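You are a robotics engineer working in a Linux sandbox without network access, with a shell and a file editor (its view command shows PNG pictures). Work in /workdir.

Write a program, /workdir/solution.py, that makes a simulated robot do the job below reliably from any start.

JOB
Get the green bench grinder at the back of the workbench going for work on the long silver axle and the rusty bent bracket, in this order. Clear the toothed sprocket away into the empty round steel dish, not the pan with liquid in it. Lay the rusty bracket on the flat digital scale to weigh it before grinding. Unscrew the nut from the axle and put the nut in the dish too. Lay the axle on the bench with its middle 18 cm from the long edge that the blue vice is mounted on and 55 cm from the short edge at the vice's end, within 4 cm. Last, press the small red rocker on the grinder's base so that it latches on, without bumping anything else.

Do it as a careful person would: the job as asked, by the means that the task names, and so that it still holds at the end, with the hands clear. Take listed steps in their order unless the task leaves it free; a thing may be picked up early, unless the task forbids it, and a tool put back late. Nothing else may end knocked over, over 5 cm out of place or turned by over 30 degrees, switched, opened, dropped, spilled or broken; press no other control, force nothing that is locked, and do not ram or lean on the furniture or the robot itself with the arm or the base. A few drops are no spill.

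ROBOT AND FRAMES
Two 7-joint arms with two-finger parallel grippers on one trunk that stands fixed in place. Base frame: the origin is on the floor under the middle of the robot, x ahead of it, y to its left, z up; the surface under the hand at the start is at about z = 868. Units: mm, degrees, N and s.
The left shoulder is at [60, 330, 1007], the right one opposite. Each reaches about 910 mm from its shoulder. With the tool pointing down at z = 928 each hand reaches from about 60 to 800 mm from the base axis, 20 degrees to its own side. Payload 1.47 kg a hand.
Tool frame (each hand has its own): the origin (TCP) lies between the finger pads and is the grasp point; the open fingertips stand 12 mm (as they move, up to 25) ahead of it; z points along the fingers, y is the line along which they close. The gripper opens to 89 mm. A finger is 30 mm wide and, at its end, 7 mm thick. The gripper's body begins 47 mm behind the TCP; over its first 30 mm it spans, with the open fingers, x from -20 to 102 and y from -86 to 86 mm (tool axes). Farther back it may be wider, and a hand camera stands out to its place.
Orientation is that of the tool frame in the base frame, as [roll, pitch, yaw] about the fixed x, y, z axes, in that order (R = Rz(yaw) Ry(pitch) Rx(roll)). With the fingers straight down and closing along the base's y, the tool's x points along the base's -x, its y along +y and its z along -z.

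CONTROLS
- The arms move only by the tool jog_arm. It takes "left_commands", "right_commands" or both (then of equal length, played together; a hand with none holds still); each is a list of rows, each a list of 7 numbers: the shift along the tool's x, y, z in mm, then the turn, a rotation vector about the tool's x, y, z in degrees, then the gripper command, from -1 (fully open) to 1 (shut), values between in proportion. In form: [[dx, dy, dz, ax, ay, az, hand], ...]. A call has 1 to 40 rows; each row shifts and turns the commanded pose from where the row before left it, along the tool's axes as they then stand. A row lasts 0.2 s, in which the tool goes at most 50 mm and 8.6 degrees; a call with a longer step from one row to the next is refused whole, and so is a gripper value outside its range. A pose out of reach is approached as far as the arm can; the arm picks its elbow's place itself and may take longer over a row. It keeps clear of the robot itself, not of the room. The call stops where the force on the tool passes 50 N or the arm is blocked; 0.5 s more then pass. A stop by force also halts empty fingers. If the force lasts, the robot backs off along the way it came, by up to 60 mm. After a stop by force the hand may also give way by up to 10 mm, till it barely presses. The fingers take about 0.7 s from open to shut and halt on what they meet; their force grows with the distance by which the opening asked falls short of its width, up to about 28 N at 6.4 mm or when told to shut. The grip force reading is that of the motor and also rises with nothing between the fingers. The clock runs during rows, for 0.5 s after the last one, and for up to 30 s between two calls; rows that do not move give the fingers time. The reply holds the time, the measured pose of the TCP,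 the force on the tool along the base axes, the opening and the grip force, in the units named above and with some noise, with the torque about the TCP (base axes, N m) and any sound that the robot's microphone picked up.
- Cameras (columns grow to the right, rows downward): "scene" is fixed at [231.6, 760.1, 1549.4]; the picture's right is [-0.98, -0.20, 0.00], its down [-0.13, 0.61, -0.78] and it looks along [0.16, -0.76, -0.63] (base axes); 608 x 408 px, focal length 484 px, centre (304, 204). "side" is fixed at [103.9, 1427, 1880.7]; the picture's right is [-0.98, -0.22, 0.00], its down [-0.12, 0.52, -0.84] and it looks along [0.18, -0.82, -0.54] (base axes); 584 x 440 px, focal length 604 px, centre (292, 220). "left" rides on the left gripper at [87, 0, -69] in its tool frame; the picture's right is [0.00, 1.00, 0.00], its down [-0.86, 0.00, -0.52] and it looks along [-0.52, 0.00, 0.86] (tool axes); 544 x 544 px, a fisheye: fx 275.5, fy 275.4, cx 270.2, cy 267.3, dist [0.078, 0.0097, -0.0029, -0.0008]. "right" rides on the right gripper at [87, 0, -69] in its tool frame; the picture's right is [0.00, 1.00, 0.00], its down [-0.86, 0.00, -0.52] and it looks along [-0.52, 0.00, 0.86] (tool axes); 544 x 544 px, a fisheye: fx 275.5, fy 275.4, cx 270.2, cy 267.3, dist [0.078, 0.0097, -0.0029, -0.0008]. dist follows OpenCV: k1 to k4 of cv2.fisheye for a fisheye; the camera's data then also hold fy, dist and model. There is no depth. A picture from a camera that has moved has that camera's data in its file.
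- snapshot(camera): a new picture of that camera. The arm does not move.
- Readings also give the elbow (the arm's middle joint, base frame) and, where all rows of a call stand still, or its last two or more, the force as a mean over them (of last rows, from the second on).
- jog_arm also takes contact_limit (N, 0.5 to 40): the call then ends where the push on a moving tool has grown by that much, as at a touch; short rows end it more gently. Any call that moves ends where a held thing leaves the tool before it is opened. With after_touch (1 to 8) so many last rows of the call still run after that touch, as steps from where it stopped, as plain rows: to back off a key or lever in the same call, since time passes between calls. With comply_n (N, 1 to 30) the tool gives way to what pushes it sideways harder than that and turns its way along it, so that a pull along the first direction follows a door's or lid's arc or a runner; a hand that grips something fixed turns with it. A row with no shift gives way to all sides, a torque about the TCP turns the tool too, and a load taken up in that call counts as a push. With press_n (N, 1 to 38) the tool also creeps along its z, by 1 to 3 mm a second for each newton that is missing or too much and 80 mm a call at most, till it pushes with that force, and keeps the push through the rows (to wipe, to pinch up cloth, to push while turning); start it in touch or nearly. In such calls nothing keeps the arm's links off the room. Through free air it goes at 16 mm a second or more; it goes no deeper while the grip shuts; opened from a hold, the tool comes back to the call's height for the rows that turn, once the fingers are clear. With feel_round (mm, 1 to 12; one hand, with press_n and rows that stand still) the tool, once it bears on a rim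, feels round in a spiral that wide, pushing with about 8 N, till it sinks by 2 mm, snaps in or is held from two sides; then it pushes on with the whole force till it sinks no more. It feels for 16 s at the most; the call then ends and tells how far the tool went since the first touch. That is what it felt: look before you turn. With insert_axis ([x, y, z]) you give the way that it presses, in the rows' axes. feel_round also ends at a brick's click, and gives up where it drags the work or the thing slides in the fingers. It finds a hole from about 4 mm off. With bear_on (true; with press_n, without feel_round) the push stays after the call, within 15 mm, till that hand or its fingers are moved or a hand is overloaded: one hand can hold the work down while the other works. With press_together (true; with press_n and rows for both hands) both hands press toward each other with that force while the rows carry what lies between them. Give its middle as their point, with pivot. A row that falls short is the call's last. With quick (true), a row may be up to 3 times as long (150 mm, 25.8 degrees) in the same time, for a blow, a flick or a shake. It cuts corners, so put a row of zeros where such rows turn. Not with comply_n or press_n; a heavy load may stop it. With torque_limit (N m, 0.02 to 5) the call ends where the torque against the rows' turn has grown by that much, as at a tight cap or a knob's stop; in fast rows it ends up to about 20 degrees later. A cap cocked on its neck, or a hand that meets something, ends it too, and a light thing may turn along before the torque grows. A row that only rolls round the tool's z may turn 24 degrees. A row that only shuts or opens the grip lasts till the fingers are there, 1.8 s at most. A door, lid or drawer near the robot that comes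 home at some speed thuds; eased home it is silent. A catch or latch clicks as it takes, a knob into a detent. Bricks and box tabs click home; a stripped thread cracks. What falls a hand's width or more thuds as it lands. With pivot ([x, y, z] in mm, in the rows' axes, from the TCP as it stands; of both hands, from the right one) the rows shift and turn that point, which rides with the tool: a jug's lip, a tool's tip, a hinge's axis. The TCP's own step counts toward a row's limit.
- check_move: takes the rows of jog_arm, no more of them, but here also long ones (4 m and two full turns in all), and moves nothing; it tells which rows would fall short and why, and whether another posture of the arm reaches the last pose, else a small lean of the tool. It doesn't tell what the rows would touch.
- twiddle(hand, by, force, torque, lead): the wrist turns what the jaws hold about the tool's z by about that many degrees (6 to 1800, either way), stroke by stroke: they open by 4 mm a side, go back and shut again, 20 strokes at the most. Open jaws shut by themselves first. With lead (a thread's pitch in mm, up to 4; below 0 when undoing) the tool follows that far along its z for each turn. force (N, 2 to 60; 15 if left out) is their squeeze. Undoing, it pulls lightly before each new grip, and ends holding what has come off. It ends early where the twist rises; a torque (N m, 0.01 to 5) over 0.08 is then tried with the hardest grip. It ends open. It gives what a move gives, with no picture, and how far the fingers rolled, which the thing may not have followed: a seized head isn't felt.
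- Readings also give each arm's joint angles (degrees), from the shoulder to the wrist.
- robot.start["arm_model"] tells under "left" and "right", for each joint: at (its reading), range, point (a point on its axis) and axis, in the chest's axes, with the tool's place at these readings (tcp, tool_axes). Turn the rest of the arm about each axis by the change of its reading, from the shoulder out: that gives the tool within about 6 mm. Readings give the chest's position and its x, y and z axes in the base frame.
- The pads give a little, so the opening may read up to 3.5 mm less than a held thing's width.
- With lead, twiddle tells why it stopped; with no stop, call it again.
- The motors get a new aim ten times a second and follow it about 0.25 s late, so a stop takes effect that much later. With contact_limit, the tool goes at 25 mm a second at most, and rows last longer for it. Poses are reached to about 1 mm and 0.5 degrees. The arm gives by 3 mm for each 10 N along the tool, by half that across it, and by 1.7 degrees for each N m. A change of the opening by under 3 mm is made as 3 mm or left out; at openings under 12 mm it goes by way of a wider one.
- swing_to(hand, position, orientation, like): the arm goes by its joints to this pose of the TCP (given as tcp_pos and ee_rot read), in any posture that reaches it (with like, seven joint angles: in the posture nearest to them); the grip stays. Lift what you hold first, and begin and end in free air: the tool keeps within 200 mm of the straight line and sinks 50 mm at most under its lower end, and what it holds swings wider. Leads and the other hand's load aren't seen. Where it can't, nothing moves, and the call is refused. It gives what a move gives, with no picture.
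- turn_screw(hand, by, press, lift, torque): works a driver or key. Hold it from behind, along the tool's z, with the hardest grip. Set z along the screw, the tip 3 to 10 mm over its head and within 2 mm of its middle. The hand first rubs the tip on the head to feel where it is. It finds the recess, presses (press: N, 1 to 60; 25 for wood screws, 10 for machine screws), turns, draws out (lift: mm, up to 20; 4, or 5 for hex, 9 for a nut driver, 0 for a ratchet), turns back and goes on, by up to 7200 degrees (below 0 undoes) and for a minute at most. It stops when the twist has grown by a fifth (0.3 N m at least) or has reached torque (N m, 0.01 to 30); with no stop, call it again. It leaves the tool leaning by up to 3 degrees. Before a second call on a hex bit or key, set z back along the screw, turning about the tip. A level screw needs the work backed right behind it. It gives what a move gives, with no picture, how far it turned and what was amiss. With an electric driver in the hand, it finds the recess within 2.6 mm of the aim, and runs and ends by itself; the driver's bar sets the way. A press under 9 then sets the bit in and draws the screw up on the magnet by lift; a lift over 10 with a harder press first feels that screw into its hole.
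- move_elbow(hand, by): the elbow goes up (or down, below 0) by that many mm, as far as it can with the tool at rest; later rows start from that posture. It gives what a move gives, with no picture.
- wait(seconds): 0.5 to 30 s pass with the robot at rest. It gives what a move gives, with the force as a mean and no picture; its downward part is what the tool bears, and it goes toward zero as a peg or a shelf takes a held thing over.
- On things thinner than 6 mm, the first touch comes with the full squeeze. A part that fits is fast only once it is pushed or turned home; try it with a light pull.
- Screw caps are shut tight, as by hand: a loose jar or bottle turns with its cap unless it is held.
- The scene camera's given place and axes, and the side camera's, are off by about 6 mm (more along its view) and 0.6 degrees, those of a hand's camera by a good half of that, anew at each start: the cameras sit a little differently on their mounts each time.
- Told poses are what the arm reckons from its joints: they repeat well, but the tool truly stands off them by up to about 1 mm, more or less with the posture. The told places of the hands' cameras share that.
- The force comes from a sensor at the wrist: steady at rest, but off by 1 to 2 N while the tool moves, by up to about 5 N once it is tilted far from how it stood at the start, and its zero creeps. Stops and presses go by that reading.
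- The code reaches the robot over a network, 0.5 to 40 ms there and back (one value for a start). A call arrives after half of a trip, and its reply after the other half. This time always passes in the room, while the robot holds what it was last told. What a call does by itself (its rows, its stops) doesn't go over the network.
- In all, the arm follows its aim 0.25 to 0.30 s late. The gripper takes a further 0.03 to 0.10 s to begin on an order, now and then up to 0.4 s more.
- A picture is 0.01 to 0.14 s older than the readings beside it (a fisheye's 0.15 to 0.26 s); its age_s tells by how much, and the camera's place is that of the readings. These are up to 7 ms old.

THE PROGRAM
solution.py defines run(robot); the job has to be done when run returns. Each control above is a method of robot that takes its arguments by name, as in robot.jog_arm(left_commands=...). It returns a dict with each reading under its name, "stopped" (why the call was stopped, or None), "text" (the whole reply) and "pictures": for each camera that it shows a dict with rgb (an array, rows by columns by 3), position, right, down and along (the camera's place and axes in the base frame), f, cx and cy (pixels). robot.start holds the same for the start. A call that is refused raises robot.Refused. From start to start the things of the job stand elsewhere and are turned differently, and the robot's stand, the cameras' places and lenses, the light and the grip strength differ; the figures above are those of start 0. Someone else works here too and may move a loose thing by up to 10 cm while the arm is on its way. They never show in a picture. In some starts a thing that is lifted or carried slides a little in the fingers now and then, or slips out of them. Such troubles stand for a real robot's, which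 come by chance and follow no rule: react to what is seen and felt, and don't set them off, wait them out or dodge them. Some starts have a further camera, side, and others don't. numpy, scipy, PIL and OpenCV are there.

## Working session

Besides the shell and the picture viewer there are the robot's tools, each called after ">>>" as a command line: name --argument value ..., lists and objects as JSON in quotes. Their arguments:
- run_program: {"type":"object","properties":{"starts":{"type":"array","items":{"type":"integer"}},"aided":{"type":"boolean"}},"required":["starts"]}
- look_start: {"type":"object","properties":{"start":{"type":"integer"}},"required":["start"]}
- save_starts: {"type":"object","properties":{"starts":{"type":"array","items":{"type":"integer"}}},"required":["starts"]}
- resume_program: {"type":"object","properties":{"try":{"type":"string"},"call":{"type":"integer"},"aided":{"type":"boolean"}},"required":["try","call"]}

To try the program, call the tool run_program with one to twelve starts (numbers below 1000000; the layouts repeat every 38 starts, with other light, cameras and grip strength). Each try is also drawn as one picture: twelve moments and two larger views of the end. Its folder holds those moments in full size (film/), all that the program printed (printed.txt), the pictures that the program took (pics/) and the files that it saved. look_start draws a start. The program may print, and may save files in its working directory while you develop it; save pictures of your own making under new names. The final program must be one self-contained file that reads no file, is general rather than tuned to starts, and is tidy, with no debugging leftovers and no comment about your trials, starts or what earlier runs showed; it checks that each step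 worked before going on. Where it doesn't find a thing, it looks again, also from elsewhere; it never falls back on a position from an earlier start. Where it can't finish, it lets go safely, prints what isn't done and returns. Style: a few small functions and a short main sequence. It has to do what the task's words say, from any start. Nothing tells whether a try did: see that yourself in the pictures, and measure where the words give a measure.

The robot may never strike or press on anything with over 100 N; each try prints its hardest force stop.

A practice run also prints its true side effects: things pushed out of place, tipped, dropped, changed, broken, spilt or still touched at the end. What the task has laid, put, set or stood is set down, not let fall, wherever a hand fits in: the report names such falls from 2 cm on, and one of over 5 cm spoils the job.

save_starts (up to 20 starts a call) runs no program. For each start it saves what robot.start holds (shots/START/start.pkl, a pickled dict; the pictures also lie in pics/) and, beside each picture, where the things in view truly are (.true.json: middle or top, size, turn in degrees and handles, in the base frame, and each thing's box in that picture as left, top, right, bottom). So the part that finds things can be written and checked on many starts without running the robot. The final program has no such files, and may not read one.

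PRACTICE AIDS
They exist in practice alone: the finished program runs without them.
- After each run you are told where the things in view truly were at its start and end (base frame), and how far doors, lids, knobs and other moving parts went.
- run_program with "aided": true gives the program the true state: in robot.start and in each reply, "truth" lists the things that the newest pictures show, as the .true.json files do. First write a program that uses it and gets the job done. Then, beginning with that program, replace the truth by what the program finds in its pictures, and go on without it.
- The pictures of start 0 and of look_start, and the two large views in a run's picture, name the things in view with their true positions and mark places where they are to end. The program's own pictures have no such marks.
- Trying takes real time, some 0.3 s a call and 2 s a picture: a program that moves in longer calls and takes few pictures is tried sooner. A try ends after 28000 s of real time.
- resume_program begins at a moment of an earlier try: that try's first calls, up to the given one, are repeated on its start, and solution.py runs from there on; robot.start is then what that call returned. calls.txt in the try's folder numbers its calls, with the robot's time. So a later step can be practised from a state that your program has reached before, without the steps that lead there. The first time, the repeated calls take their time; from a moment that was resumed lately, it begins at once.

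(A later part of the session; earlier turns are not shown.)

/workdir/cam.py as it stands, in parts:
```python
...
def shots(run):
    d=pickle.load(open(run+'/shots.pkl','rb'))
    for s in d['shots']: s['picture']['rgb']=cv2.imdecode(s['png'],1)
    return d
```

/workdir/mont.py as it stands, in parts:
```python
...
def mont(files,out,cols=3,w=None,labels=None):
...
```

View /workdir/runs/008_start0/film.png

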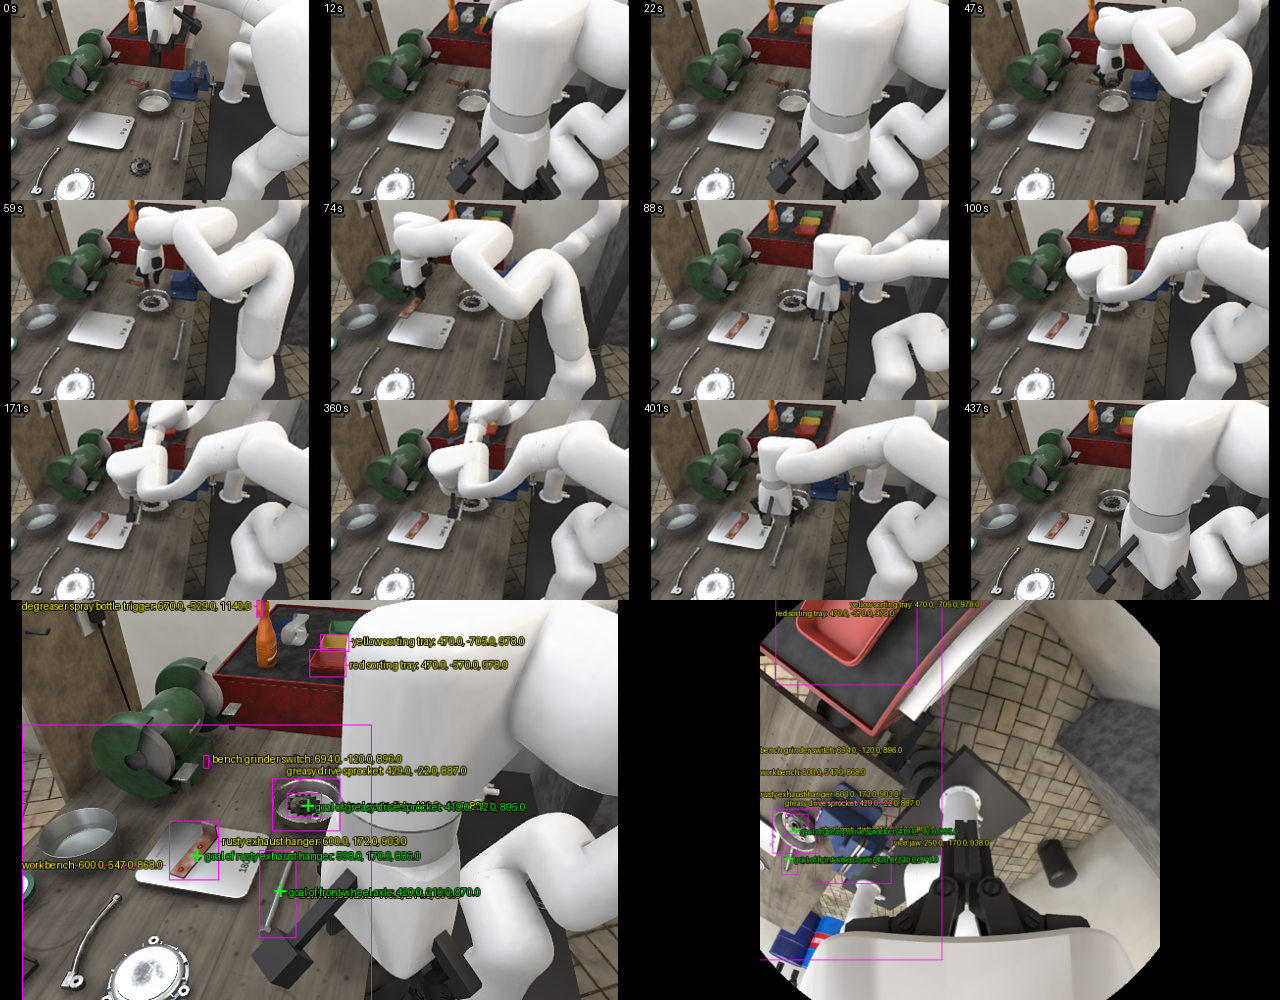

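```bash
cd /workdir; ls; wc -l src/*; cat src/a_head.py src/b_hand.py
```

```text
cam.py
exp1.py
exp2.py
exp3.py
lib0.py
lib1.py
mont.py
pics
plan_test.py
runs
shots
solution.py
src
start0
tri.py
truth.py
v
  185 src/a_head.py
   88 src/b_hand.py
    5 src/c_view.py
  262 src/d_job.py
   37 src/z_log.py
   22 src/z_truth.py
  599 total
"""Tidy the bench, take the nut off the axle and switch the grinder on.

Poses are 4 x 4 matrices in the base frame (mm). A thing's pose has its origin on the surface under it.
"""
import itertools

import cv2
import numpy as np
from numpy.linalg import inv, norm
from scipy.optimize import least_squares
from scipy.spatial.transform import Rotation

BENCH = 868.0
UP = np.array([0.0, 0.0, 1.0])
FULL_OPEN = 88.8
SHOULDER = {"left": np.array([60.0, 330.0, 1007.0]), "right": np.array([60.0, -330.0, 1007.0])}

# Room that each thing takes, as boxes (x0, x1, y0, y1, z0, z1) in its own frame; for round things x is the radius.
BULK = {
    "sprocket": [(-37, 37, -1, 1, 0, 10)],
    "dish": [(64, 73, -1, 1, 0, 26), (68, 76, -1, 1, 26, 42)],
    "bracket": [(-59, 58, -15, 15, 0, 4), (54, 58, -15, 15, 0, 35)],
    "axle": [(-99, 99, -6, 6, 3, 16), (-99, -90, -11, 11, 0, 19), (87, 99, -11, 11, 0, 19)],
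    "nut": [(-11, 11, -1, 1, 0, 10)],
    "scale": [(-110, 110, -85, 85, 0, 18)],
    "vice": [(-140, 0, -76, 76, 0, 22), (-80, -4, -38, 38, 0, 80), (-230, -75, -68, 68, 0, 124)],
    "grinder": [(6, 155, -76, 76, 0, 58), (13, 150, -112, 112, 0, 193)]
    + [(x0, x1, y - w, y + w, z0, z1) for y in (-139, 139)
       for x0, x1, w, z0, z1 in ((-11, 170, 30, 32, 218), (-37, 0, 32, 60, 105), (-3, 40, 50, 185, 235))],
    "bench": [(90, 900, -600, -95, 0, 125), (220, 900, -600, -120, 0, 400)],
}
ROUND = ("sprocket", "dish", "nut")


class Trouble(Exception):
    """A step that could not be done."""


# ---------------------------------------------------------------- geometry

def unit(v):
    return np.asarray(v, float) / norm(v)


def shift(x=0.0, y=0.0, z=0.0):
    T = np.eye(4)
    T[:3, 3] = x, y, z
    return T


def turn(axes, *degrees):
    T = np.eye(4)
    T[:3, :3] = Rotation.from_euler(axes, degrees, degrees=True).as_matrix().reshape(3, 3)
    return T


def pose(p, z, x):
    """The pose at p with its z axis along z and its x axis as near to x as can be."""
    z = unit(z)
    y = unit(np.cross(z, x))
    T = shift(*p)
    T[:3, :3] = np.column_stack([np.cross(y, z), y, z])
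    return T


def carry(T, points):
    return np.asarray(points, float) @ T[:3, :3].T + T[:3, 3]


def gap(A, B):
    return norm(A[:3, 3] - B[:3, 3])


def angle(A, B):
    return np.degrees(Rotation.from_matrix(A[:3, :3].T @ B[:3, :3]).magnitude())


def yaw_of(T):
    return np.degrees(np.arctan2(T[1, 0], T[0, 0]))


def box_points(boxes, pitch):
    """Points on the faces of boxes."""
    out = []
    for box in boxes:
        lo, hi = np.array(box[0::2], float), np.array(box[1::2], float)
        axes = [np.linspace(a, b, int(np.ceil(abs(b - a) / pitch)) + 1) for a, b in zip(lo, hi)]
        grid = np.stack(np.meshgrid(*axes), -1).reshape(-1, 3)
        out.append(grid[((grid == lo) | (grid == hi)).any(1)])
    return np.vstack(out)


def circle(radius, x=0.0, y=0.0, n=48):
    t = np.linspace(0, 2 * np.pi, n + 1)
    return np.column_stack([x + radius * np.cos(t), y + radius * np.sin(t)])


def thing_points(name):
    if name in ROUND:
        return np.vstack([np.insert(circle(b[1], n=16), 2, z, 1) for b in BULK[name] for z in b[4:]])
    return box_points(BULK[name], 12)


# ---------------------------------------------------------------- the hand's shape, reach and clearance

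def tip(opening):
    """How far the fingertips stand ahead of the TCP."""
    return float(np.interp(opening, [0, 22, 45, 56, 67, 78, 89], [24.6, 25.4, 23.7, 22, 19.5, 16.3, 12.3]))


def hand_boxes(opening):
    """Fingers with their links, and the gripper's body."""
    y, z, link = opening / 2, tip(opening), 56 + 0.36 * opening
    finger = [(-15, 15, y, y + 6, z - 13, z), (-15, 15, y, y + 13, z - 50, z - 13),
              (-14, 14, y, y + 26, -50, z - 50), (-14, 14, y, link, -85, -35 - 0.16 * opening)]
    fingers = [(a, b, s * c, s * d, e, f) for a, b, c, d, e, f in finger for s in (-1, 1)]
    return fingers, [(-24, 35, -53, 53, -80, -45), (-37, 38, -53, 53, -200, -80)]


def hand_points(opening):
    fingers, body = hand_boxes(opening)
    fittings = [(-58, -37, -18, 18, -119, -81), (73, 111, -15, 15, -102, -65), (38, 73, -6, 6, -128, -98)]
    wrist = [np.insert(circle(r, n=20), 2, z, 1) for r, z in ((75, -215), (115, -250))]
    return np.vstack([box_points(fingers[:4], 8), box_points(fingers[4:] + body + fittings, 18)] + wrist)


def clearance(poses, points, things):
    """The least distance from the tool's points, at any of these poses, to these things."""
    cloud = np.vstack([carry(T, points) for T in poses])
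    least = 100.0
    for name, T in things.items():
        local = carry(inv(T), cloud)
        if name in ROUND:
            local = np.column_stack([np.hypot(local[:, 0], local[:, 1]), 0 * local[:, 0], local[:, 2]])
        first, last = local.min(0), local.max(0)
        for box in BULK[name]:
            lo, hi = np.array(box[0::2]), np.array(box[1::2])
            if np.maximum(lo - last, first - hi).max() < least:
                outside = np.maximum(np.maximum(lo - local, local - hi), 0)
                least = min(least, np.sqrt((outside ** 2).sum(1).min()))
    return least


def unrolled(side, p, z):
    """The tool's pose at p, pointing along z, with the last joint about midway."""
    out = unit(unit((p - SHOULDER[side])[:2]) + unit((p - 247 * z - SHOULDER[side])[:2]))
    out = np.append(out, 0)
    return pose(p, z, out + (out @ z) / (1 - z[2]) * (UP - z))


def roll_of(side, T):
    return yaw_of(inv(unrolled(side, T[:3, 3], T[:3, 2])) @ T)


def reaches(side, T):
    arm = T[:3, 3] - 247 * T[:3, 2] - SHOULDER[side]
    along = arm @ T[:3, 2]
    stretch = np.hypot(along, norm(arm - along * T[:3, 2]) - 76)
    return 165 < stretch < 636 and (stretch < 560 or abs(roll_of(side, T)) < 171)


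def strain(side, T):
    """A cost for postures near the last joint's stop."""
    roll = abs(roll_of(side, T))
    return roll / 90 + max(roll - 160, 0) / 5


def straight(A, B, pace):
    """Poses on the shortest way from A to B, a row apart."""
    swing = Rotation.from_matrix(A[:3, :3].T @ B[:3, :3]).as_rotvec()
    path = []
    for t in np.linspace(0, 1, int(max(gap(A, B) / pace, angle(A, B) / 7)) + 2)[1:]:
        path.append((1 - t) * A + t * B)
        path[-1][:3, :3] = A[:3, :3] @ Rotation.from_rotvec(t * swing).as_matrix()
    return path


def sweep(side, a, b):
    """Poses a row apart between two stops, each given as place, pointing direction and roll."""
    for n in itertools.count(int(max(norm(a[:3] - b[:3]) / 30, abs(a[6] - b[6]) / 8)) + 2):
        path = [unrolled(side, s[:3], unit(s[3:6])) @ turn("z", s[6]) for s in np.linspace(a, b, n)]
        if max(map(angle, path, path[1:])) < 8.4:
            return path[1:]


# ---------------------------------------------------------------- one arm

class Hand:
    def __init__(self, robot, side, readings):
        self.robot, self.side, self.readings = robot, side, readings
        self.aim = self.measured()
        self.asked = FULL_OPEN
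        self.mount = np.zeros(6)
        self.load = np.zeros((0, 3))

    def read(self, key):
        return self.readings[f"{self.side}_{key}"]

    def measured(self):
        return shift(*self.read("tcp_pos")) @ turn("xyz", *self.read("ee_rot"))

    def here(self):
        """The commanded pose, which falls back to the measured one where the arm did not follow."""
        now = self.measured()
        if gap(now, self.aim) > 2.5 or angle(now, self.aim) > 1.5:
            self.aim = now
        return self.aim

    def call(self, control, **arguments):
        reply = getattr(self.robot, control)(**arguments)
        self.readings.update(reply)
        return reply

    def jog(self, rows, **options):
        command = float(np.clip(1 - 2 * self.asked / FULL_OPEN, -1, 1))
        rows = [[*map(float, row), command] for row in rows]
        return self.call("jog_arm", **{f"{self.side}_commands": rows}, **options)

    def follow(self, path, **options):
        """Go through the poses; False if the call was stopped on the way."""
        for i in range(0, len(path), 40):
            part = [self.here()] + path[i:i + 40]
            steps = [inv(A) @ B for A, B in zip(part, part[1:])]
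            rows = [[*S[:3, 3], *Rotation.from_matrix(S[:3, :3]).as_rotvec(degrees=True)] for S in steps]
            stopped = self.jog(rows, **options)["stopped"]
            self.aim = self.measured() if stopped else part[-1]
            if stopped:
                return False
        return True

    def go(self, T, pace=25.0, **options):
        return self.follow(straight(self.here(), T, pace), **options)

    def feel(self, T, force=3.5):
        """Go straight toward T, gently; True if something was touched on the way."""
        return not self.go(T, 5.0, contact_limit=force)

    def grip(self, opening):
        self.asked = opening
        self.jog([[0] * 6])

    def holds(self, narrowest, widest):
        return narrowest < self.read("width") < widest and self.read("grasp_force") > 8

    def points(self):
        return np.vstack([hand_points(self.read("width")), self.load])

    def travel(self, T, things):
        """Go to T through free air, higher up and nearer the shoulder where the straight way is tight."""
        first, last = (np.r_[S[:3, 3], S[:3, 2], roll_of(self.side, S)] for S in (self.here(), T))
        joint = self.read("joint angles")[6] * (1 if self.side == "right" else -1)
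        first[6] += 360 * round((joint - first[6]) / 360)
        points, best = self.points(), None
        for rise, pull in ((0, 0), (40, 0), (30, 60), (80, 40), (80, 120), (140, 120), (160, 220)):
            height = min(first[2], last[2]) + rise
            stops = [first, *(self.drawn_in(stop, height, pull) for stop in (first, last) if rise), last]
            path = [P for a, b in zip(stops, stops[1:]) for P in sweep(self.side, a, b)]
            room = min(clearance(path, points, things), 30) - 20 * (not all(reaches(self.side, P) for P in path))
            if best is None or room > best[0] + 3:
                best = room, path
            if room >= 27:
                break
        return self.follow(best[1]) and gap(self.measured(), T) < 6 and angle(self.measured(), T) < 3

    def drawn_in(self, stop, height, pull):
        arm = (stop[:3] - SHOULDER[self.side])[:2]
        return np.r_[stop[:2] - unit(arm) * np.clip(norm(arm) - 380, 0, pull), max(height, stop[2]), stop[3:]]

    def look(self):
        picture = self.call("snapshot", camera=self.side)["pictures"][self.side]
        return View(picture, self.measured(), self.read("width"), self.load, self.mount)
```

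```bash
cd /workdir; cat src/c_view.py src/d_job.py src/z_truth.py src/z_log.py; cat cam.py truth.py mont.py plan_test.py
```

```text
class View:
    def __init__(self, picture, tool, opening, load, mount):
        self.picture, self.tool, self.opening, self.load, self.mount = picture, tool, opening, load, mount


# ---------------------------------------------------------------- grips and resting places

TOP_DOWN = turn("x", 180)
HOVER = 105.0


def grips(name):
    """Ways to take a thing: (tool pose in its frame, opening before, width when held, cost)."""
    if name == "sprocket":
        return [(turn("z", 90 + (k + 0.5) * 360 / 14) @ shift(z=tip(72) + 0.7) @ TOP_DOWN, opening, 72, cost)
                for k in range(14) for opening, cost in ((FULL_OPEN, 0), (81, 4))]
    if name == "axle":
        return [(shift(x, 0, tip(12) + 1) @ TOP_DOWN @ turn("z", 180), opening, 12, abs(x) / 4 + (45 - opening) / 5)
                for x in (0, 15, -15) for opening in (45, 26)]
    if name == "nut":
        return [(turn("z", 60 * k) @ shift(z=tip(19) + 0.7) @ TOP_DOWN, 34, 19, 0) for k in range(6)]
    out = []
    for lean, flip in itertools.product((0, 12, -12, 22, -22, 32, -32), (0, 180)):
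        hand = turn("y", lean) @ TOP_DOWN @ turn("z", flip) @ shift(z=-14)
        height = 18 + 15 * abs(np.sin(np.radians(lean)))
        out += [(shift(56, aside, height) @ turn("z", 90) @ hand, opening, 4, abs(lean) / 8 + abs(aside) / 3 + cost)
                for aside in (0, 8, -8) for opening, cost in ((34, 0), (18, 3))]
        out.append((shift(54, 0, height - 2) @ hand, 50, 30, 8 + abs(lean) / 8))
    return out


def ways_out(T, height=HOVER):
    """Straight lines up from a pose at the work: plumb, and back along the fingers."""
    ways = [UP] + ([-T[:3, 2]] if T[2, 2] > -0.99 else [])
    return [[shift(*way * h / way[2]) @ T for h in (0, 12, 25, 45, 70, height)] for way in ways]


def best_way(side, T, points, things, enough=12.0):
    """(clearance, hover pose) of the freest way to a pose at the work; no clearance where it is out of reach."""
    if not reaches(side, T) or carry(T, points[points[:, 2] < -40])[:, 2].min() < BENCH + 12:
        return -1.0, None
    ways = [way for way in ways_out(T) if reaches(side, way[-1])]
    return max([(min(clearance(way, points, things), enough), way[-1]) for way in ways] or [(-1.0, None)],
               key=lambda option: option[0])


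def leaned(side, T, degrees):
    """T tipped about the fingertips, so that the fingers point further out from the shoulder."""
    tips = shift(*carry(T, [0, 0, 16]))
    out = turn("z", np.degrees(np.arctan2(*(T[:3, 3] - SHOULDER[side])[1::-1])))
    return tips @ out @ turn("y", -degrees) @ inv(out) @ inv(tips) @ T


class Job:
    def __init__(self, robot):
        readings = dict(robot.start)
        self.left, self.right = (Hand(robot, side, readings) for side in ("left", "right"))
        self.robot, self.things, self.holding = robot, {}, {}

    def others(self, *names):
        return {name: T for name, T in self.things.items() if name not in names}

    def park(self, hand):
        out = np.sign(SHOULDER[hand.side][1])
        T = unrolled(hand.side, np.array([230, 520 * out, 1190]), -UP)
        if gap(hand.here(), T) > 20:
            hand.travel(T, self.things)

    def make_way(self, hand):
        self.park(self.right if hand is self.left else self.left)

    def berths(self, name):
        """Where a thing may be set down: (its pose, lean of the hand, cost)."""
        yaws = [turn("z", a) for a in range(0, 360, 20)]
        if name == "bracket":
            return [(self.things["scale"] @ shift(x, 0, 18) @ yaw, 0, (18 - x) / 4) for x in (18, 0) for yaw in yaws]
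        if name == "axle":
            return [(self.things["bench"] @ shift(180 + x, 550 + y) @ turn("z", a - 90), 0,
                     np.hypot(x, y) / 6 + abs(a) / 15)
                    for x, y in [(0, 0), *circle(24, n=8)[1:]] for a in (0, 20, -20, 45, -45, 70, -70, 90, -90)]
        dish = self.things["dish"] @ shift(z=14)
        if name == "sprocket":
            return [(dish @ yaw @ shift(aside), lean, lean / 3 + (aside == 0) * 4)
                    for lean in (0, 8, 16) for aside in (13, -13, 0) for yaw in yaws]
        return [(dish @ yaw @ shift(aside), lean, lean / 5)
                for lean in (0, 12, 24) for aside in (45, -45, 38, -38) for yaw in yaws]

    def plan_berth(self, side, name, grip, opening, berths):
        """The best (score, tool pose, hover pose) to set down a thing that is held with this grip."""
        points = np.vstack([hand_points(opening), carry(inv(grip), thing_points(name))])
        things = self.others(name, "scale" if name == "bracket" else None)
        best = -np.inf, None, None
        for rest, lean, cost in sorted(berths, key=lambda berth: berth[2]):
            if name != "bracket":
                rest = rest @ turn("z", -yaw_of(grip)) if name in ROUND else rest
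            T = leaned(side, rest @ grip, lean)
            cost += strain(side, T)
            if 12 - cost > best[0]:
                room, hover = best_way(side, T, points, things)
                if room > 1.5 and room - cost > best[0]:
                    best = room - cost, T, hover
        return best

    def plan_grip(self, name, hands):
        """The best (hand, grip, opening, width, hover) to take a thing so that it can also be set down."""
        options = []
        for (grip, opening, width, cost), hand in itertools.product(grips(name), hands):
            T = self.things[name] @ grip
            room, hover = best_way(hand.side, T, hand_points(opening), self.others(name))
            if room > 1.5:
                far = norm((T[:3, 3] - SHOULDER[hand.side])[:2])
                options.append((room - cost - strain(hand.side, T) - far / 200, hand, grip, opening, width, hover))
        best, known = (-np.inf, None), {}
        for score, hand, grip, opening, width, hover in sorted(options, key=lambda option: -option[0]):
            if score + 12 > best[0]:
                key = hand.side, (grip[2:].round(1) if name in ROUND else grip[:3, :3].round(1)).tobytes()
                if key not in known:
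                    known[key] = self.plan_berth(hand.side, name, grip, width + 10, self.berths(name))[0]
                total = score + max(known[key], -40)
                if total > best[0]:
                    best = total, (hand, grip, opening, width, hover)
        if best[1] is None:
            raise Trouble(f"no hand fits round the {name}")
        return best[1]

    def take(self, name, hands):
        """Pick a thing up; returns the hand and its pose in the thing's frame."""
        for _ in range(7):
            hand, grip, opening, width, hover = self.plan_grip(name, hands)
            planned = self.things[name]
            self.make_way(hand)
            hand.grip(opening)
            hand.travel(hover, self.things)
            self.update(hand, name)
            if gap(self.things[name], planned) > 5 or angle(self.things[name], planned) > 5:
                continue
            T = self.things[name] @ grip
            if name == "sprocket":
                hand.feel(shift(z=-9) @ T)
                landed = shift(z=tip(opening) * -1 + tip(width) + 0.7) @ hand.here()
                fits = abs(landed[2, 3] - T[2, 3]) < 3
                hand.go(landed)
            else:
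                fits = not hand.feel(T) or gap(hand.here(), T) < 3
            fits = fits and gap(hand.here(), T) < 5
            if fits:
                hand.grip(0)
            if fits and hand.holds(width - 3.5, width + 4):
                hand.load = carry(inv(grip), thing_points(name))
                del self.things[name]
                hand.go(shift(z=8) @ hand.here(), 8.0)
                hand.go(hover, 20.0)
                if hand.holds(width - 3.5, width + 4):
                    return hand, grip, width
                hand.load = hand.load[:0]
            hand.grip(opening)
            hand.go(hover)
            self.update(hand, name)
        raise Trouble(f"the {name} could not be picked up")

    def set_down(self, hand, name, grip, width, onto):
        for _ in range(5):
            _, T, hover = self.plan_berth(hand.side, name, grip, width + 10, self.berths(name))
            if T is None:
                raise Trouble(f"no room for the {name}")
            planned = self.things[onto]
            self.make_way(hand)
            hand.travel(hover, self.things)
            if not hand.holds(width - 3.5, width + 4):
                raise Trouble("slipped")
            self.update(hand, onto)
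            if gap(self.things[onto], planned) < 4:
                break
        T = shift(*(self.things[onto] - planned)[:3, 3]) @ T
        hand.feel(shift(z=14) @ T) or hand.feel(shift(z=-10) @ T)
        print("set down", name, "dz", hand.here()[2, 3] - T[2, 3])
        hand.grip(width + 10)
        self.things[name] = T @ inv(grip)
        hand.load = hand.load[:0]
        hand.go(hover)
        hand.grip(FULL_OPEN)
        self.update(hand, name)

    def unscrew(self, grip):
        left, right = self.left, self.right
        axle = shift(430, 110, BENCH + 135) @ turn("zy", -90, 0) @ turn("y", -35)
        left.travel(axle @ grip, self.things)

        def at_nut(advance):
            return left.here() @ inv(grip) @ pose([92.5 + advance + 14, 0, 9.5], [-1, 0, 0], [0, 1, 0])

        right.grip(48)
        right.travel(at_nut(60), self.things)
        right.look()
        right.feel(at_nut(0))
        for k in range(7):
            reply = right.call("twiddle", hand="right", by=-720, force=20, lead=-1.5)
            print(reply["text"][-120:])
            if right.holds(15, 24):
                break
            right.go(at_nut(3 * (k + 1)))
        right.asked = 0
        right.feel(right.here() @ shift(z=-40))
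        nut = shift(z=tip(19) + 0.7) @ TOP_DOWN
        right.load = carry(inv(nut), thing_points("nut"))
        return nut

    def plan_press(self, things):
        best = -np.inf, None, None
        points = hand_points(0)
        for lean, aside in itertools.product((22, 26, 30, 33), (0, -12, -25, 12, 25, -40, 40)):
            T = self.things["grinder"] @ shift(-5, 0, 20) @ turn("z", aside) @ turn("y", -lean)
            T = T @ turn("y", 180) @ shift(15, 0, -tip(0))
            room, hover = best_way("right", T, points, things, 10.5)
            score = room - strain('right', T) - abs(aside) / 20 - abs(lean - 26) / 10
            if room > 4 and score > best[0]:
                best = score, T, hover
        return best

    def press(self):
        hand = self.right
        self.make_way(hand)
        score, T, hover = self.plan_press(self.things)
        print("press", score)
        if T is None:
            raise Trouble("no room at the rocker")
        hand.grip(0)
        hand.travel(hover, self.things)
        hand.look()
        hand.feel(T)
        hand.look()
        for k in range(12):
            hand.go(shift(1) @ hand.here())
            print(hand.read("tcp_pos"), hand.read("wrist_force"), hand.readings["text"].split("chest axes")[1][60:])
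            if norm(hand.read("wrist_force")) > 20:
                break
        hand.go(T)
        hand.look()
        hand.go(hover)
        hand.look()
        self.park(hand)
        print(hand.readings["text"])

    def survey(self):
        views = []
        for hand, y in ((self.right, -1), (self.left, 1)):
            self.make_way(hand)
            for p, z, x in (([400, 70 + 300 * y, 1150], [0.45, 0, -1], [1, 0, 0]),
                            ([560, 30 + 100 * y, 1150], [0.45, 0, -1], [1, 0, 0]),
                            ([420, 20 + 120 * y, 1130], -UP, [0.2, -y, 0])):
                hand.travel(pose(p, z, x), {})
                views.append(hand.look())
        self.first(views)


def run(robot):
    job = Job(robot)
    job.survey()
    hands = [job.left, job.right]
    for name, onto in (("sprocket", "dish"), ("bracket", "scale")):
        hand, grip, width = job.take(name, hands)
        job.set_down(hand, name, grip, width, onto)
    hand, grip, width = job.take("axle", [job.left])
    nut = job.unscrew(grip)
    job.set_down(job.right, "nut", nut, 19, "dish")
    job.set_down(job.left, "axle", grip, 12, "bench")
    job.press()


# ---- development only
import pickle, time
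NAMES = {"sprocket": "greasy drive sprocket", "dish": "steel parts dish", "bracket": "rusty exhaust hanger",
         "axle": "front wheel axle", "nut": "axle nut", "scale": "kitchen scale"}
TRUE = {}
def true_pose(TRUE, name):
    if name in NAMES:
        t = TRUE[NAMES[name]]
        yaw = t["yaw"] + {"scale": 90, "axle": -90}.get(name, 0)
        return shift(*t["centre"][:2], t["foot_top_z"][0]) @ turn("z", yaw)
    w = TRUE["workbench"]["top"]
    return shift(w[0] - 600, w[1] - 547.5, 868) @ shift(*{"bench": (240, -340), "grinder": (691.5, -120), "vice": (378, -170)}[name])
def _first(self, views):
    for n in ("bench", "grinder", "vice", "scale", "dish", "sprocket", "bracket", "axle"):
        self.things[n] = true_pose(TRUE, n)
def _update(self, hand, name):
    hand.look()
    for n in list(self.things) + [name]:
        self.things[n] = true_pose(TRUE, n)
Job.first, Job.update = _first, _update


# ---- development only
import pickle, time
SEEN, SHOTS = {}, []
_call, _look, _run = Hand.call, Hand.look, run
def call(self, control, **a):
    r = _call(self, control, **a)
    for t in r.get("truth") or []:
        old = SEEN.get(t["name"])
        if old and "centre" in t and control == "snapshot" and norm(np.subtract(old["centre"], t["centre"])) > 3:
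            print("   truth:", t["name"], old["centre"], "->", t["centre"], t.get("yaw"), t.get("tilt"))
        SEEN[t["name"]] = t
        if "TRUE" in globals(): TRUE[t["name"]] = t
    if control != "snapshot":
        extra = r["text"].split("chest axes")[-1].split("\n", 1)[1:]
        print(f"{r['time']:6.1f} {self.side[0]} {control[:3]}", self.read("tcp_pos"), "w", self.read("width"), "F", self.read("wrist_force"),
              "J", [int(j) for j in self.read("joint angles")], "el", int(self.read("elbow")[2]), *[e.replace("\n", " | ").replace("the force on the tool changed by as much as was asked; the commanded pose now lies on the row's line, as far along as the tool got","TOUCH")[:250] for e in extra], flush=True)
    return r
def look(self):
    v = _look(self)
    import inspect
    why = [f.function for f in inspect.stack()[1:5]]
    SHOTS.append(dict(side=self.side, picture={k: x for k, x in v.picture.items() if k != "rgb"}, png=cv2.imencode(".png", v.picture["rgb"])[1], tool=v.tool, opening=self.read("width"), load=self.load.copy(), mount=self.mount.copy(), truth=dict(SEEN), why=why, time=self.readings["time"]))
    print("   look", len(SHOTS) - 1, self.side, why[:3])
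    return v
Hand.call, Hand.look = call, look
def run(robot):
    for t in robot.start.get("truth") or []:
        SEEN[t["name"]] = t
        if "TRUE" in globals(): TRUE[t["name"]] = t
    t0 = time.time()
    try:
        _run(robot)
    finally:
        pickle.dump(dict(start=robot.start, shots=SHOTS), open("shots.pkl", "wb"))
        print("real time", time.time() - t0, "cpu", time.process_time())
import numpy as np, cv2, pickle
def project(c,P):
    d=np.asarray(P,float)-c['position']
    x,y,z=d@np.asarray(c['right']),d@np.asarray(c['down']),d@np.asarray(c['along'])
    if c.get('model')=='fisheye':
        r=np.hypot(x,y)+1e-9; t=np.arctan2(r,z); k=c['dist']; t2=t*t
        s=t*(1+t2*(k[0]+t2*(k[1]+t2*(k[2]+t2*k[3]))))/r
        return np.stack([c['cx']+c['f']*x*s,c['cy']+c['fy']*y*s],-1)
    return np.stack([c['cx']+c['f']*x/z,c['cy']+c['f']*y/z],-1)
def ray(c,uv):
    uv=np.asarray(uv,float); x=(uv[...,0]-c['cx'])/c['f']; y=(uv[...,1]-c['cy'])/c.get('fy',c['f'])
    if c.get('model')=='fisheye':
        rd=np.hypot(x,y)+1e-12; t=rd.copy(); k=c['dist']
        for _ in range(12):
            t2=t*t; t=rd/(1+t2*(k[0]+t2*(k[1]+t2*(k[2]+t2*k[3]))))
        x,y,z=x/rd*np.sin(t),y/rd*np.sin(t),np.cos(t)
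    else: z=np.ones_like(x)
    return x[...,None]*c['right']+y[...,None]*c['down']+z[...,None]*c['along']
def hit(c,uv,z):
    r=ray(c,uv); return c['position']+r*((z-c['position'][2])/r[...,2])[...,None]
def plane(c,o,u,v,nu,nv,res):
    a,b=np.meshgrid((np.arange(nu)-(nu-1)/2)*res,(np.arange(nv)-(nv-1)/2)*res)
    P=np.asarray(o,float)+a[...,None]*np.asarray(u,float)+b[...,None]*np.asarray(v,float)
    uv=project(c,P).astype(np.float32)
    return cv2.remap(c['rgb'],uv[...,0],uv[...,1],cv2.INTER_CUBIC)
def grid(im,res,step=10):
    im=np.ascontiguousarray(im[...,::-1]); h,w=im.shape[:2]
    for k in range(-100,100):
        x=int(round((w-1)/2+k*step/res)); y=int(round((h-1)/2+k*step/res))
        L=12 if k%5==0 else 6
        cv2.line(im,(x,0),(x,L),(0,255,255)); cv2.line(im,(0,y),(L,y),(0,255,255))
        for j in range(-100,100):
            yy=int(round((h-1)/2+j*step/res))
            if 0<=x<w and 0<=yy<h: im[yy,x]=(0,255,255) if k or j else (0,0,255); 
    cv2.drawMarker(im,(w//2,h//2),(0,0,255),cv2.MARKER_CROSS,8)
    return im
def load(f): return pickle.load(open(f,'rb'))
def shots(run):
    d=pickle.load(open(run+'/shots.pkl','rb'))
    for s in d['shots']: s['picture']['rgb']=cv2.imdecode(s['png'],1)
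    return d
import json,glob,pickle,numpy as np
def truth(s):
    T={}
    for f in sorted(glob.glob(f'shots/{s}/pics/*.true.json')):
        for t in json.load(open(f))['things']: T.setdefault(t['name'],t)
    return T
def start(s): return pickle.load(open(f'shots/{s}/start.pkl','rb'))
import sys,cv2,numpy as np
def mont(files,out,cols=3,w=None,labels=None):
    ims=[cv2.imread(f) if isinstance(f,str) else f for f in files]
    if w: ims=[cv2.resize(i,(w,int(i.shape[0]*w/i.shape[1])),interpolation=cv2.INTER_AREA if w<i.shape[1] else cv2.INTER_CUBIC) for i in ims]
    H=max(i.shape[0] for i in ims);W=max(i.shape[1] for i in ims)
    rows=(len(ims)+cols-1)//cols
    M=np.zeros((H*rows,W*cols,3),np.uint8)
    for k,i in enumerate(ims):
        r,c=divmod(k,cols);M[r*H:r*H+i.shape[0],c*W:c*W+i.shape[1]]=i
        if labels: cv2.putText(M,str(labels[k]),(c*W+4,r*H+18),0,0.6,(0,255,255),2)
    cv2.imwrite(out,M)
import sys,time; from truth import *
import solution as S
class R: pass
for s in (map(int,sys.argv[1:]) if sys.argv[1:] else range(38)):
    r=R(); r.start=start(s); j=S.Job(r); T={**truth(s)}
    if 'kitchen scale' not in T:
        w=T['workbench']['top']; T['kitchen scale']=dict(centre=[w[0]-20,w[1]-377,877],yaw=-90,foot_top_z=[868,886])
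    for n in ("bench","grinder","vice","scale","dish","sprocket","bracket","axle"): j.things[n]=S.true_pose(T,n)
    out=[s]; t=time.time()
    for name in('sprocket','bracket','axle'):
        try:
            h,g,o,w,hov=j.plan_grip(name,[j.left,j.right] if name!='axle' else [j.left])
            room=S.best_way(h.side,j.things[name]@g,S.hand_points(o),j.others(name))[0]
            sc,P,_=j.plan_berth(h.side,name,g,w+10,j.berths(name))
            out.append(f"{name[:3]} {h.side[0]} o{o:.0f} w{w} lean{np.degrees(np.arccos(-g[2,2])):.0f} room{room:.0f} berth{sc:.0f}"+(f" lean{np.degrees(np.arccos(-P[2,2])):.0f}" if P is not None else ''))
            if P is not None: j.things[name]=P@S.inv(g)
        except S.Trouble as e: out.append(str(e))
    out.append('press %.1f'%j.plan_press(j.things)[0])
    print(*out,'%.1fs'%(time.time()-t),sep=' | ')
```

```bash
cd /workdir; cat > /tmp/a.py <<'E'
import sys; sys.path.insert(0,'/workdir')
from cam import *; from mont import mont
d=shots('runs/008_start0')
for i,s in enumerate(d['shots']): print(i,s['side'],s['why'][:3],s['time'],s['tool'][:3,3].round())
print(d['shots'][0]['picture'].keys(), d['start'].keys())
mont([s['picture']['rgb'][...,::-1] for s in d['shots'][:6]],'v/a.png',3,labels=range(6))
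mont([s['picture']['rgb'][...,::-1] for s in d['shots'][6:]],'v/b.png',5,w=360,labels=range(6,40))
E
python /tmp/a.py; ls shots/0/pics; cat shots/0/pics/000_right.true.json | head -c 2500
```

```text
0 right ['survey', 'run', 'run'] 11.7 [ 400. -230. 1150.]
1 right ['survey', 'run', 'run'] 14.7 [ 560.  -70. 1150.]
2 right ['survey', 'run', 'run'] 17.3 [ 420. -101. 1130.]
3 left ['survey', 'run', 'run'] 24.6 [ 400.  370. 1150.]
4 left ['survey', 'run', 'run'] 27.1 [ 560.  130. 1150.]
5 left ['survey', 'run', 'run'] 29.7 [ 419.  140. 1130.]
6 left ['_update', 'take', 'run'] 33.2 [392. 302. 992.]
7 left ['_update', 'set_down', 'run'] 46.8 [ 428.  -23. 1005.]
8 left ['_update', 'set_down', 'run'] 56.0 [ 427.  -21. 1006.]
9 left ['_update', 'take', 'run'] 60.7 [ 485. -148. 1005.]
10 left ['_update', 'set_down', 'run'] 73.8 [ 588.  115. 1022.]
11 left ['_update', 'set_down', 'run'] 83.5 [ 587.  115. 1023.]
12 left ['_update', 'take', 'run'] 88.3 [279. 159. 999.]
13 right ['unscrew', 'run', 'run'] 105.1 [ 431.  -22. 1108.]
14 right ['_update', 'set_down', 'run'] 371.9 [ 394.   16. 1013.]
15 right ['_update', 'set_down', 'run'] 381.6 [ 393.   16. 1013.]
16 left ['_update', 'set_down', 'run'] 391.1 [ 422.  210. 1002.]
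17 left ['_update', 'set_down', 'run'] 401.0 [420. 210. 999.]
18 right ['press', 'run', 'run'] 413.8 [ 662. -121. 1008.]
19 right ['press', 'run', 'run'] 418.8 [ 662. -121.  903.]
20 right ['press', 'run', 'run'] 428.3 [ 665. -120.  904.]
21 right ['press', 'run', 'run'] 429.9 [ 662. -120. 1009.]
dict_keys(['position', 'right', 'down', 'along', 'f', 'cx', 'cy', 'fy', 'dist', 'model', 'age_s', 'rgb']) dict_keys(['stopped', 'text', 'time', 'left_tcp_pos', 'left_ee_rot', 'left_wrist_force', 'left_moment', 'left_width', 'left_grasp_force', 'left_joint angles', 'left_elbow', 'right_tcp_pos', 'right_ee_rot', 'right_wrist_force', 'right_moment', 'right_width', 'right_grasp_force', 'right_joint angles', 'right_elbow', 'chest position', 'chest axes', 'truth', 'pictures', 'arm_model'])
000_left.json
000_left.png
000_left.true.json
000_right.json
000_right.png
000_right.true.json
000_scene.json
000_scene.png
000_scene.true.json
000_side.json
000_side.png
000_side.true.json
{"time_s": 0.0, "things": [{"name": "greasy drive sprocket", "centre": [393.0, 301.0, 873.0], "size": [75.0, 74.0, 10.0], "yaw": 163.0, "tilt": 0, "foot_top_z": [868.0, 878.0], "box": [522, 197, 560, 245]}, {"name": "steel parts dish", "centre": [419.0, -12.0, 889.0], "size": [150.0, 146.0, 42.0], "yaw": 173.0, "tilt": 0, "foot_top_z": [868.0, 910.0], "box": [318, 178, 436, 294]}, {"name": "rusty exhaust hanger", "centre": [539.0, -166.0, 885.0], "size": [120.0, 32.0, 35.0], "yaw": 162.0, "tilt": 0, "foot_top_z": [868.0, 903.0], "box": [236, 267, 279, 333]}, {"name": "kitchen scale pan", "top": [598.0, 170.0, 886.0], "size": [146.0, 140.0], "yaw": -90.0}, {"name": "front wheel axle", "centre": [280.0, 159.0, 878.0], "size": [22.0, 19.0, 198.0], "yaw": 0.0, "tilt": 90, "foot_top_z": [868.0, 887.0], "box": [439, 118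, 558, 161]}, {"name": "workbench", "top": [600.0, 547.0, 868.0], "size": [1775.0, 720.0], "yaw": -90.0, "box": [97, 92, 607, 415]}, {"name": "bench grinder switch", "centre": [694.0, -120.0, 896.0], "handles": [[692.0, -120.0, 887.0]], "moves": "turns", "axis": [0.0, -1.0, 0.0], "pivot": [696.0, -120.0, 896.0], "now": -7.0, "shut_open": [-7.0, 7.0], "box": [280, 372, 289, 387]}, {"name": "vice jaw", "centre": [250.0, -170.0, 938.0], "moves": "slides", "axis": [-1.0, 0.0, 0.0], "now": 0.0, "shut_open": [0.0, 80.0], "box": [103, 14, 350, 213]}, {"name": "vice screw bar", "centre": [175.0, -170.0, 914.0], "handles": [[173.0, -170.0, 914.0]], "moves": "turns", "axis": [-1.0, 0.0, 0.0], "pivot": [191.0, -170.0, 914.0], "now": 0.0, "shut_open": [0.0, 200.0], "box": [146, -15, 335, 23]}, {"name": "axle nut", "centre": [280.0, 67.0, 878.0], "size": [22.0, 19.0, 10.0], "yaw": 0.0, "tilt": 90, "foot_top_z": [868.0, 887.0], "box": [438, 118, 456, 138]}, {"name": "kitchen scale tare button", "centre": [494.0, 115.0, 887.0], "handles": [[494.0, 115.0, 889.0]], "moves": "slides", "axis": [0.0, 0.0, -1.0], "now": -0.0, "shut_open": [0.0, 2.0], "box": [436, 277, 447, 287]}, {"name": "kitchen scale", "centre": [580.0, 170.0, 877.0], "size": [170.0, 220.0, 18.0], "yaw": -90.0, "tilt": 0, "foot_top_z": [868.0, 886.0], "box": [405, 267, 509, 365]}, {"name": "bench grinder wheels", "centre": [770.0, -120.0, 993.0], "moves": "turns", "axis": [0.0, -1.0, 0.0], "pivot": [770.0, -120.0, 993.0], "now": 0.0, "shut_open": [0.0, 180.0], "box": [183, 399, 390, 454]}]}
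```

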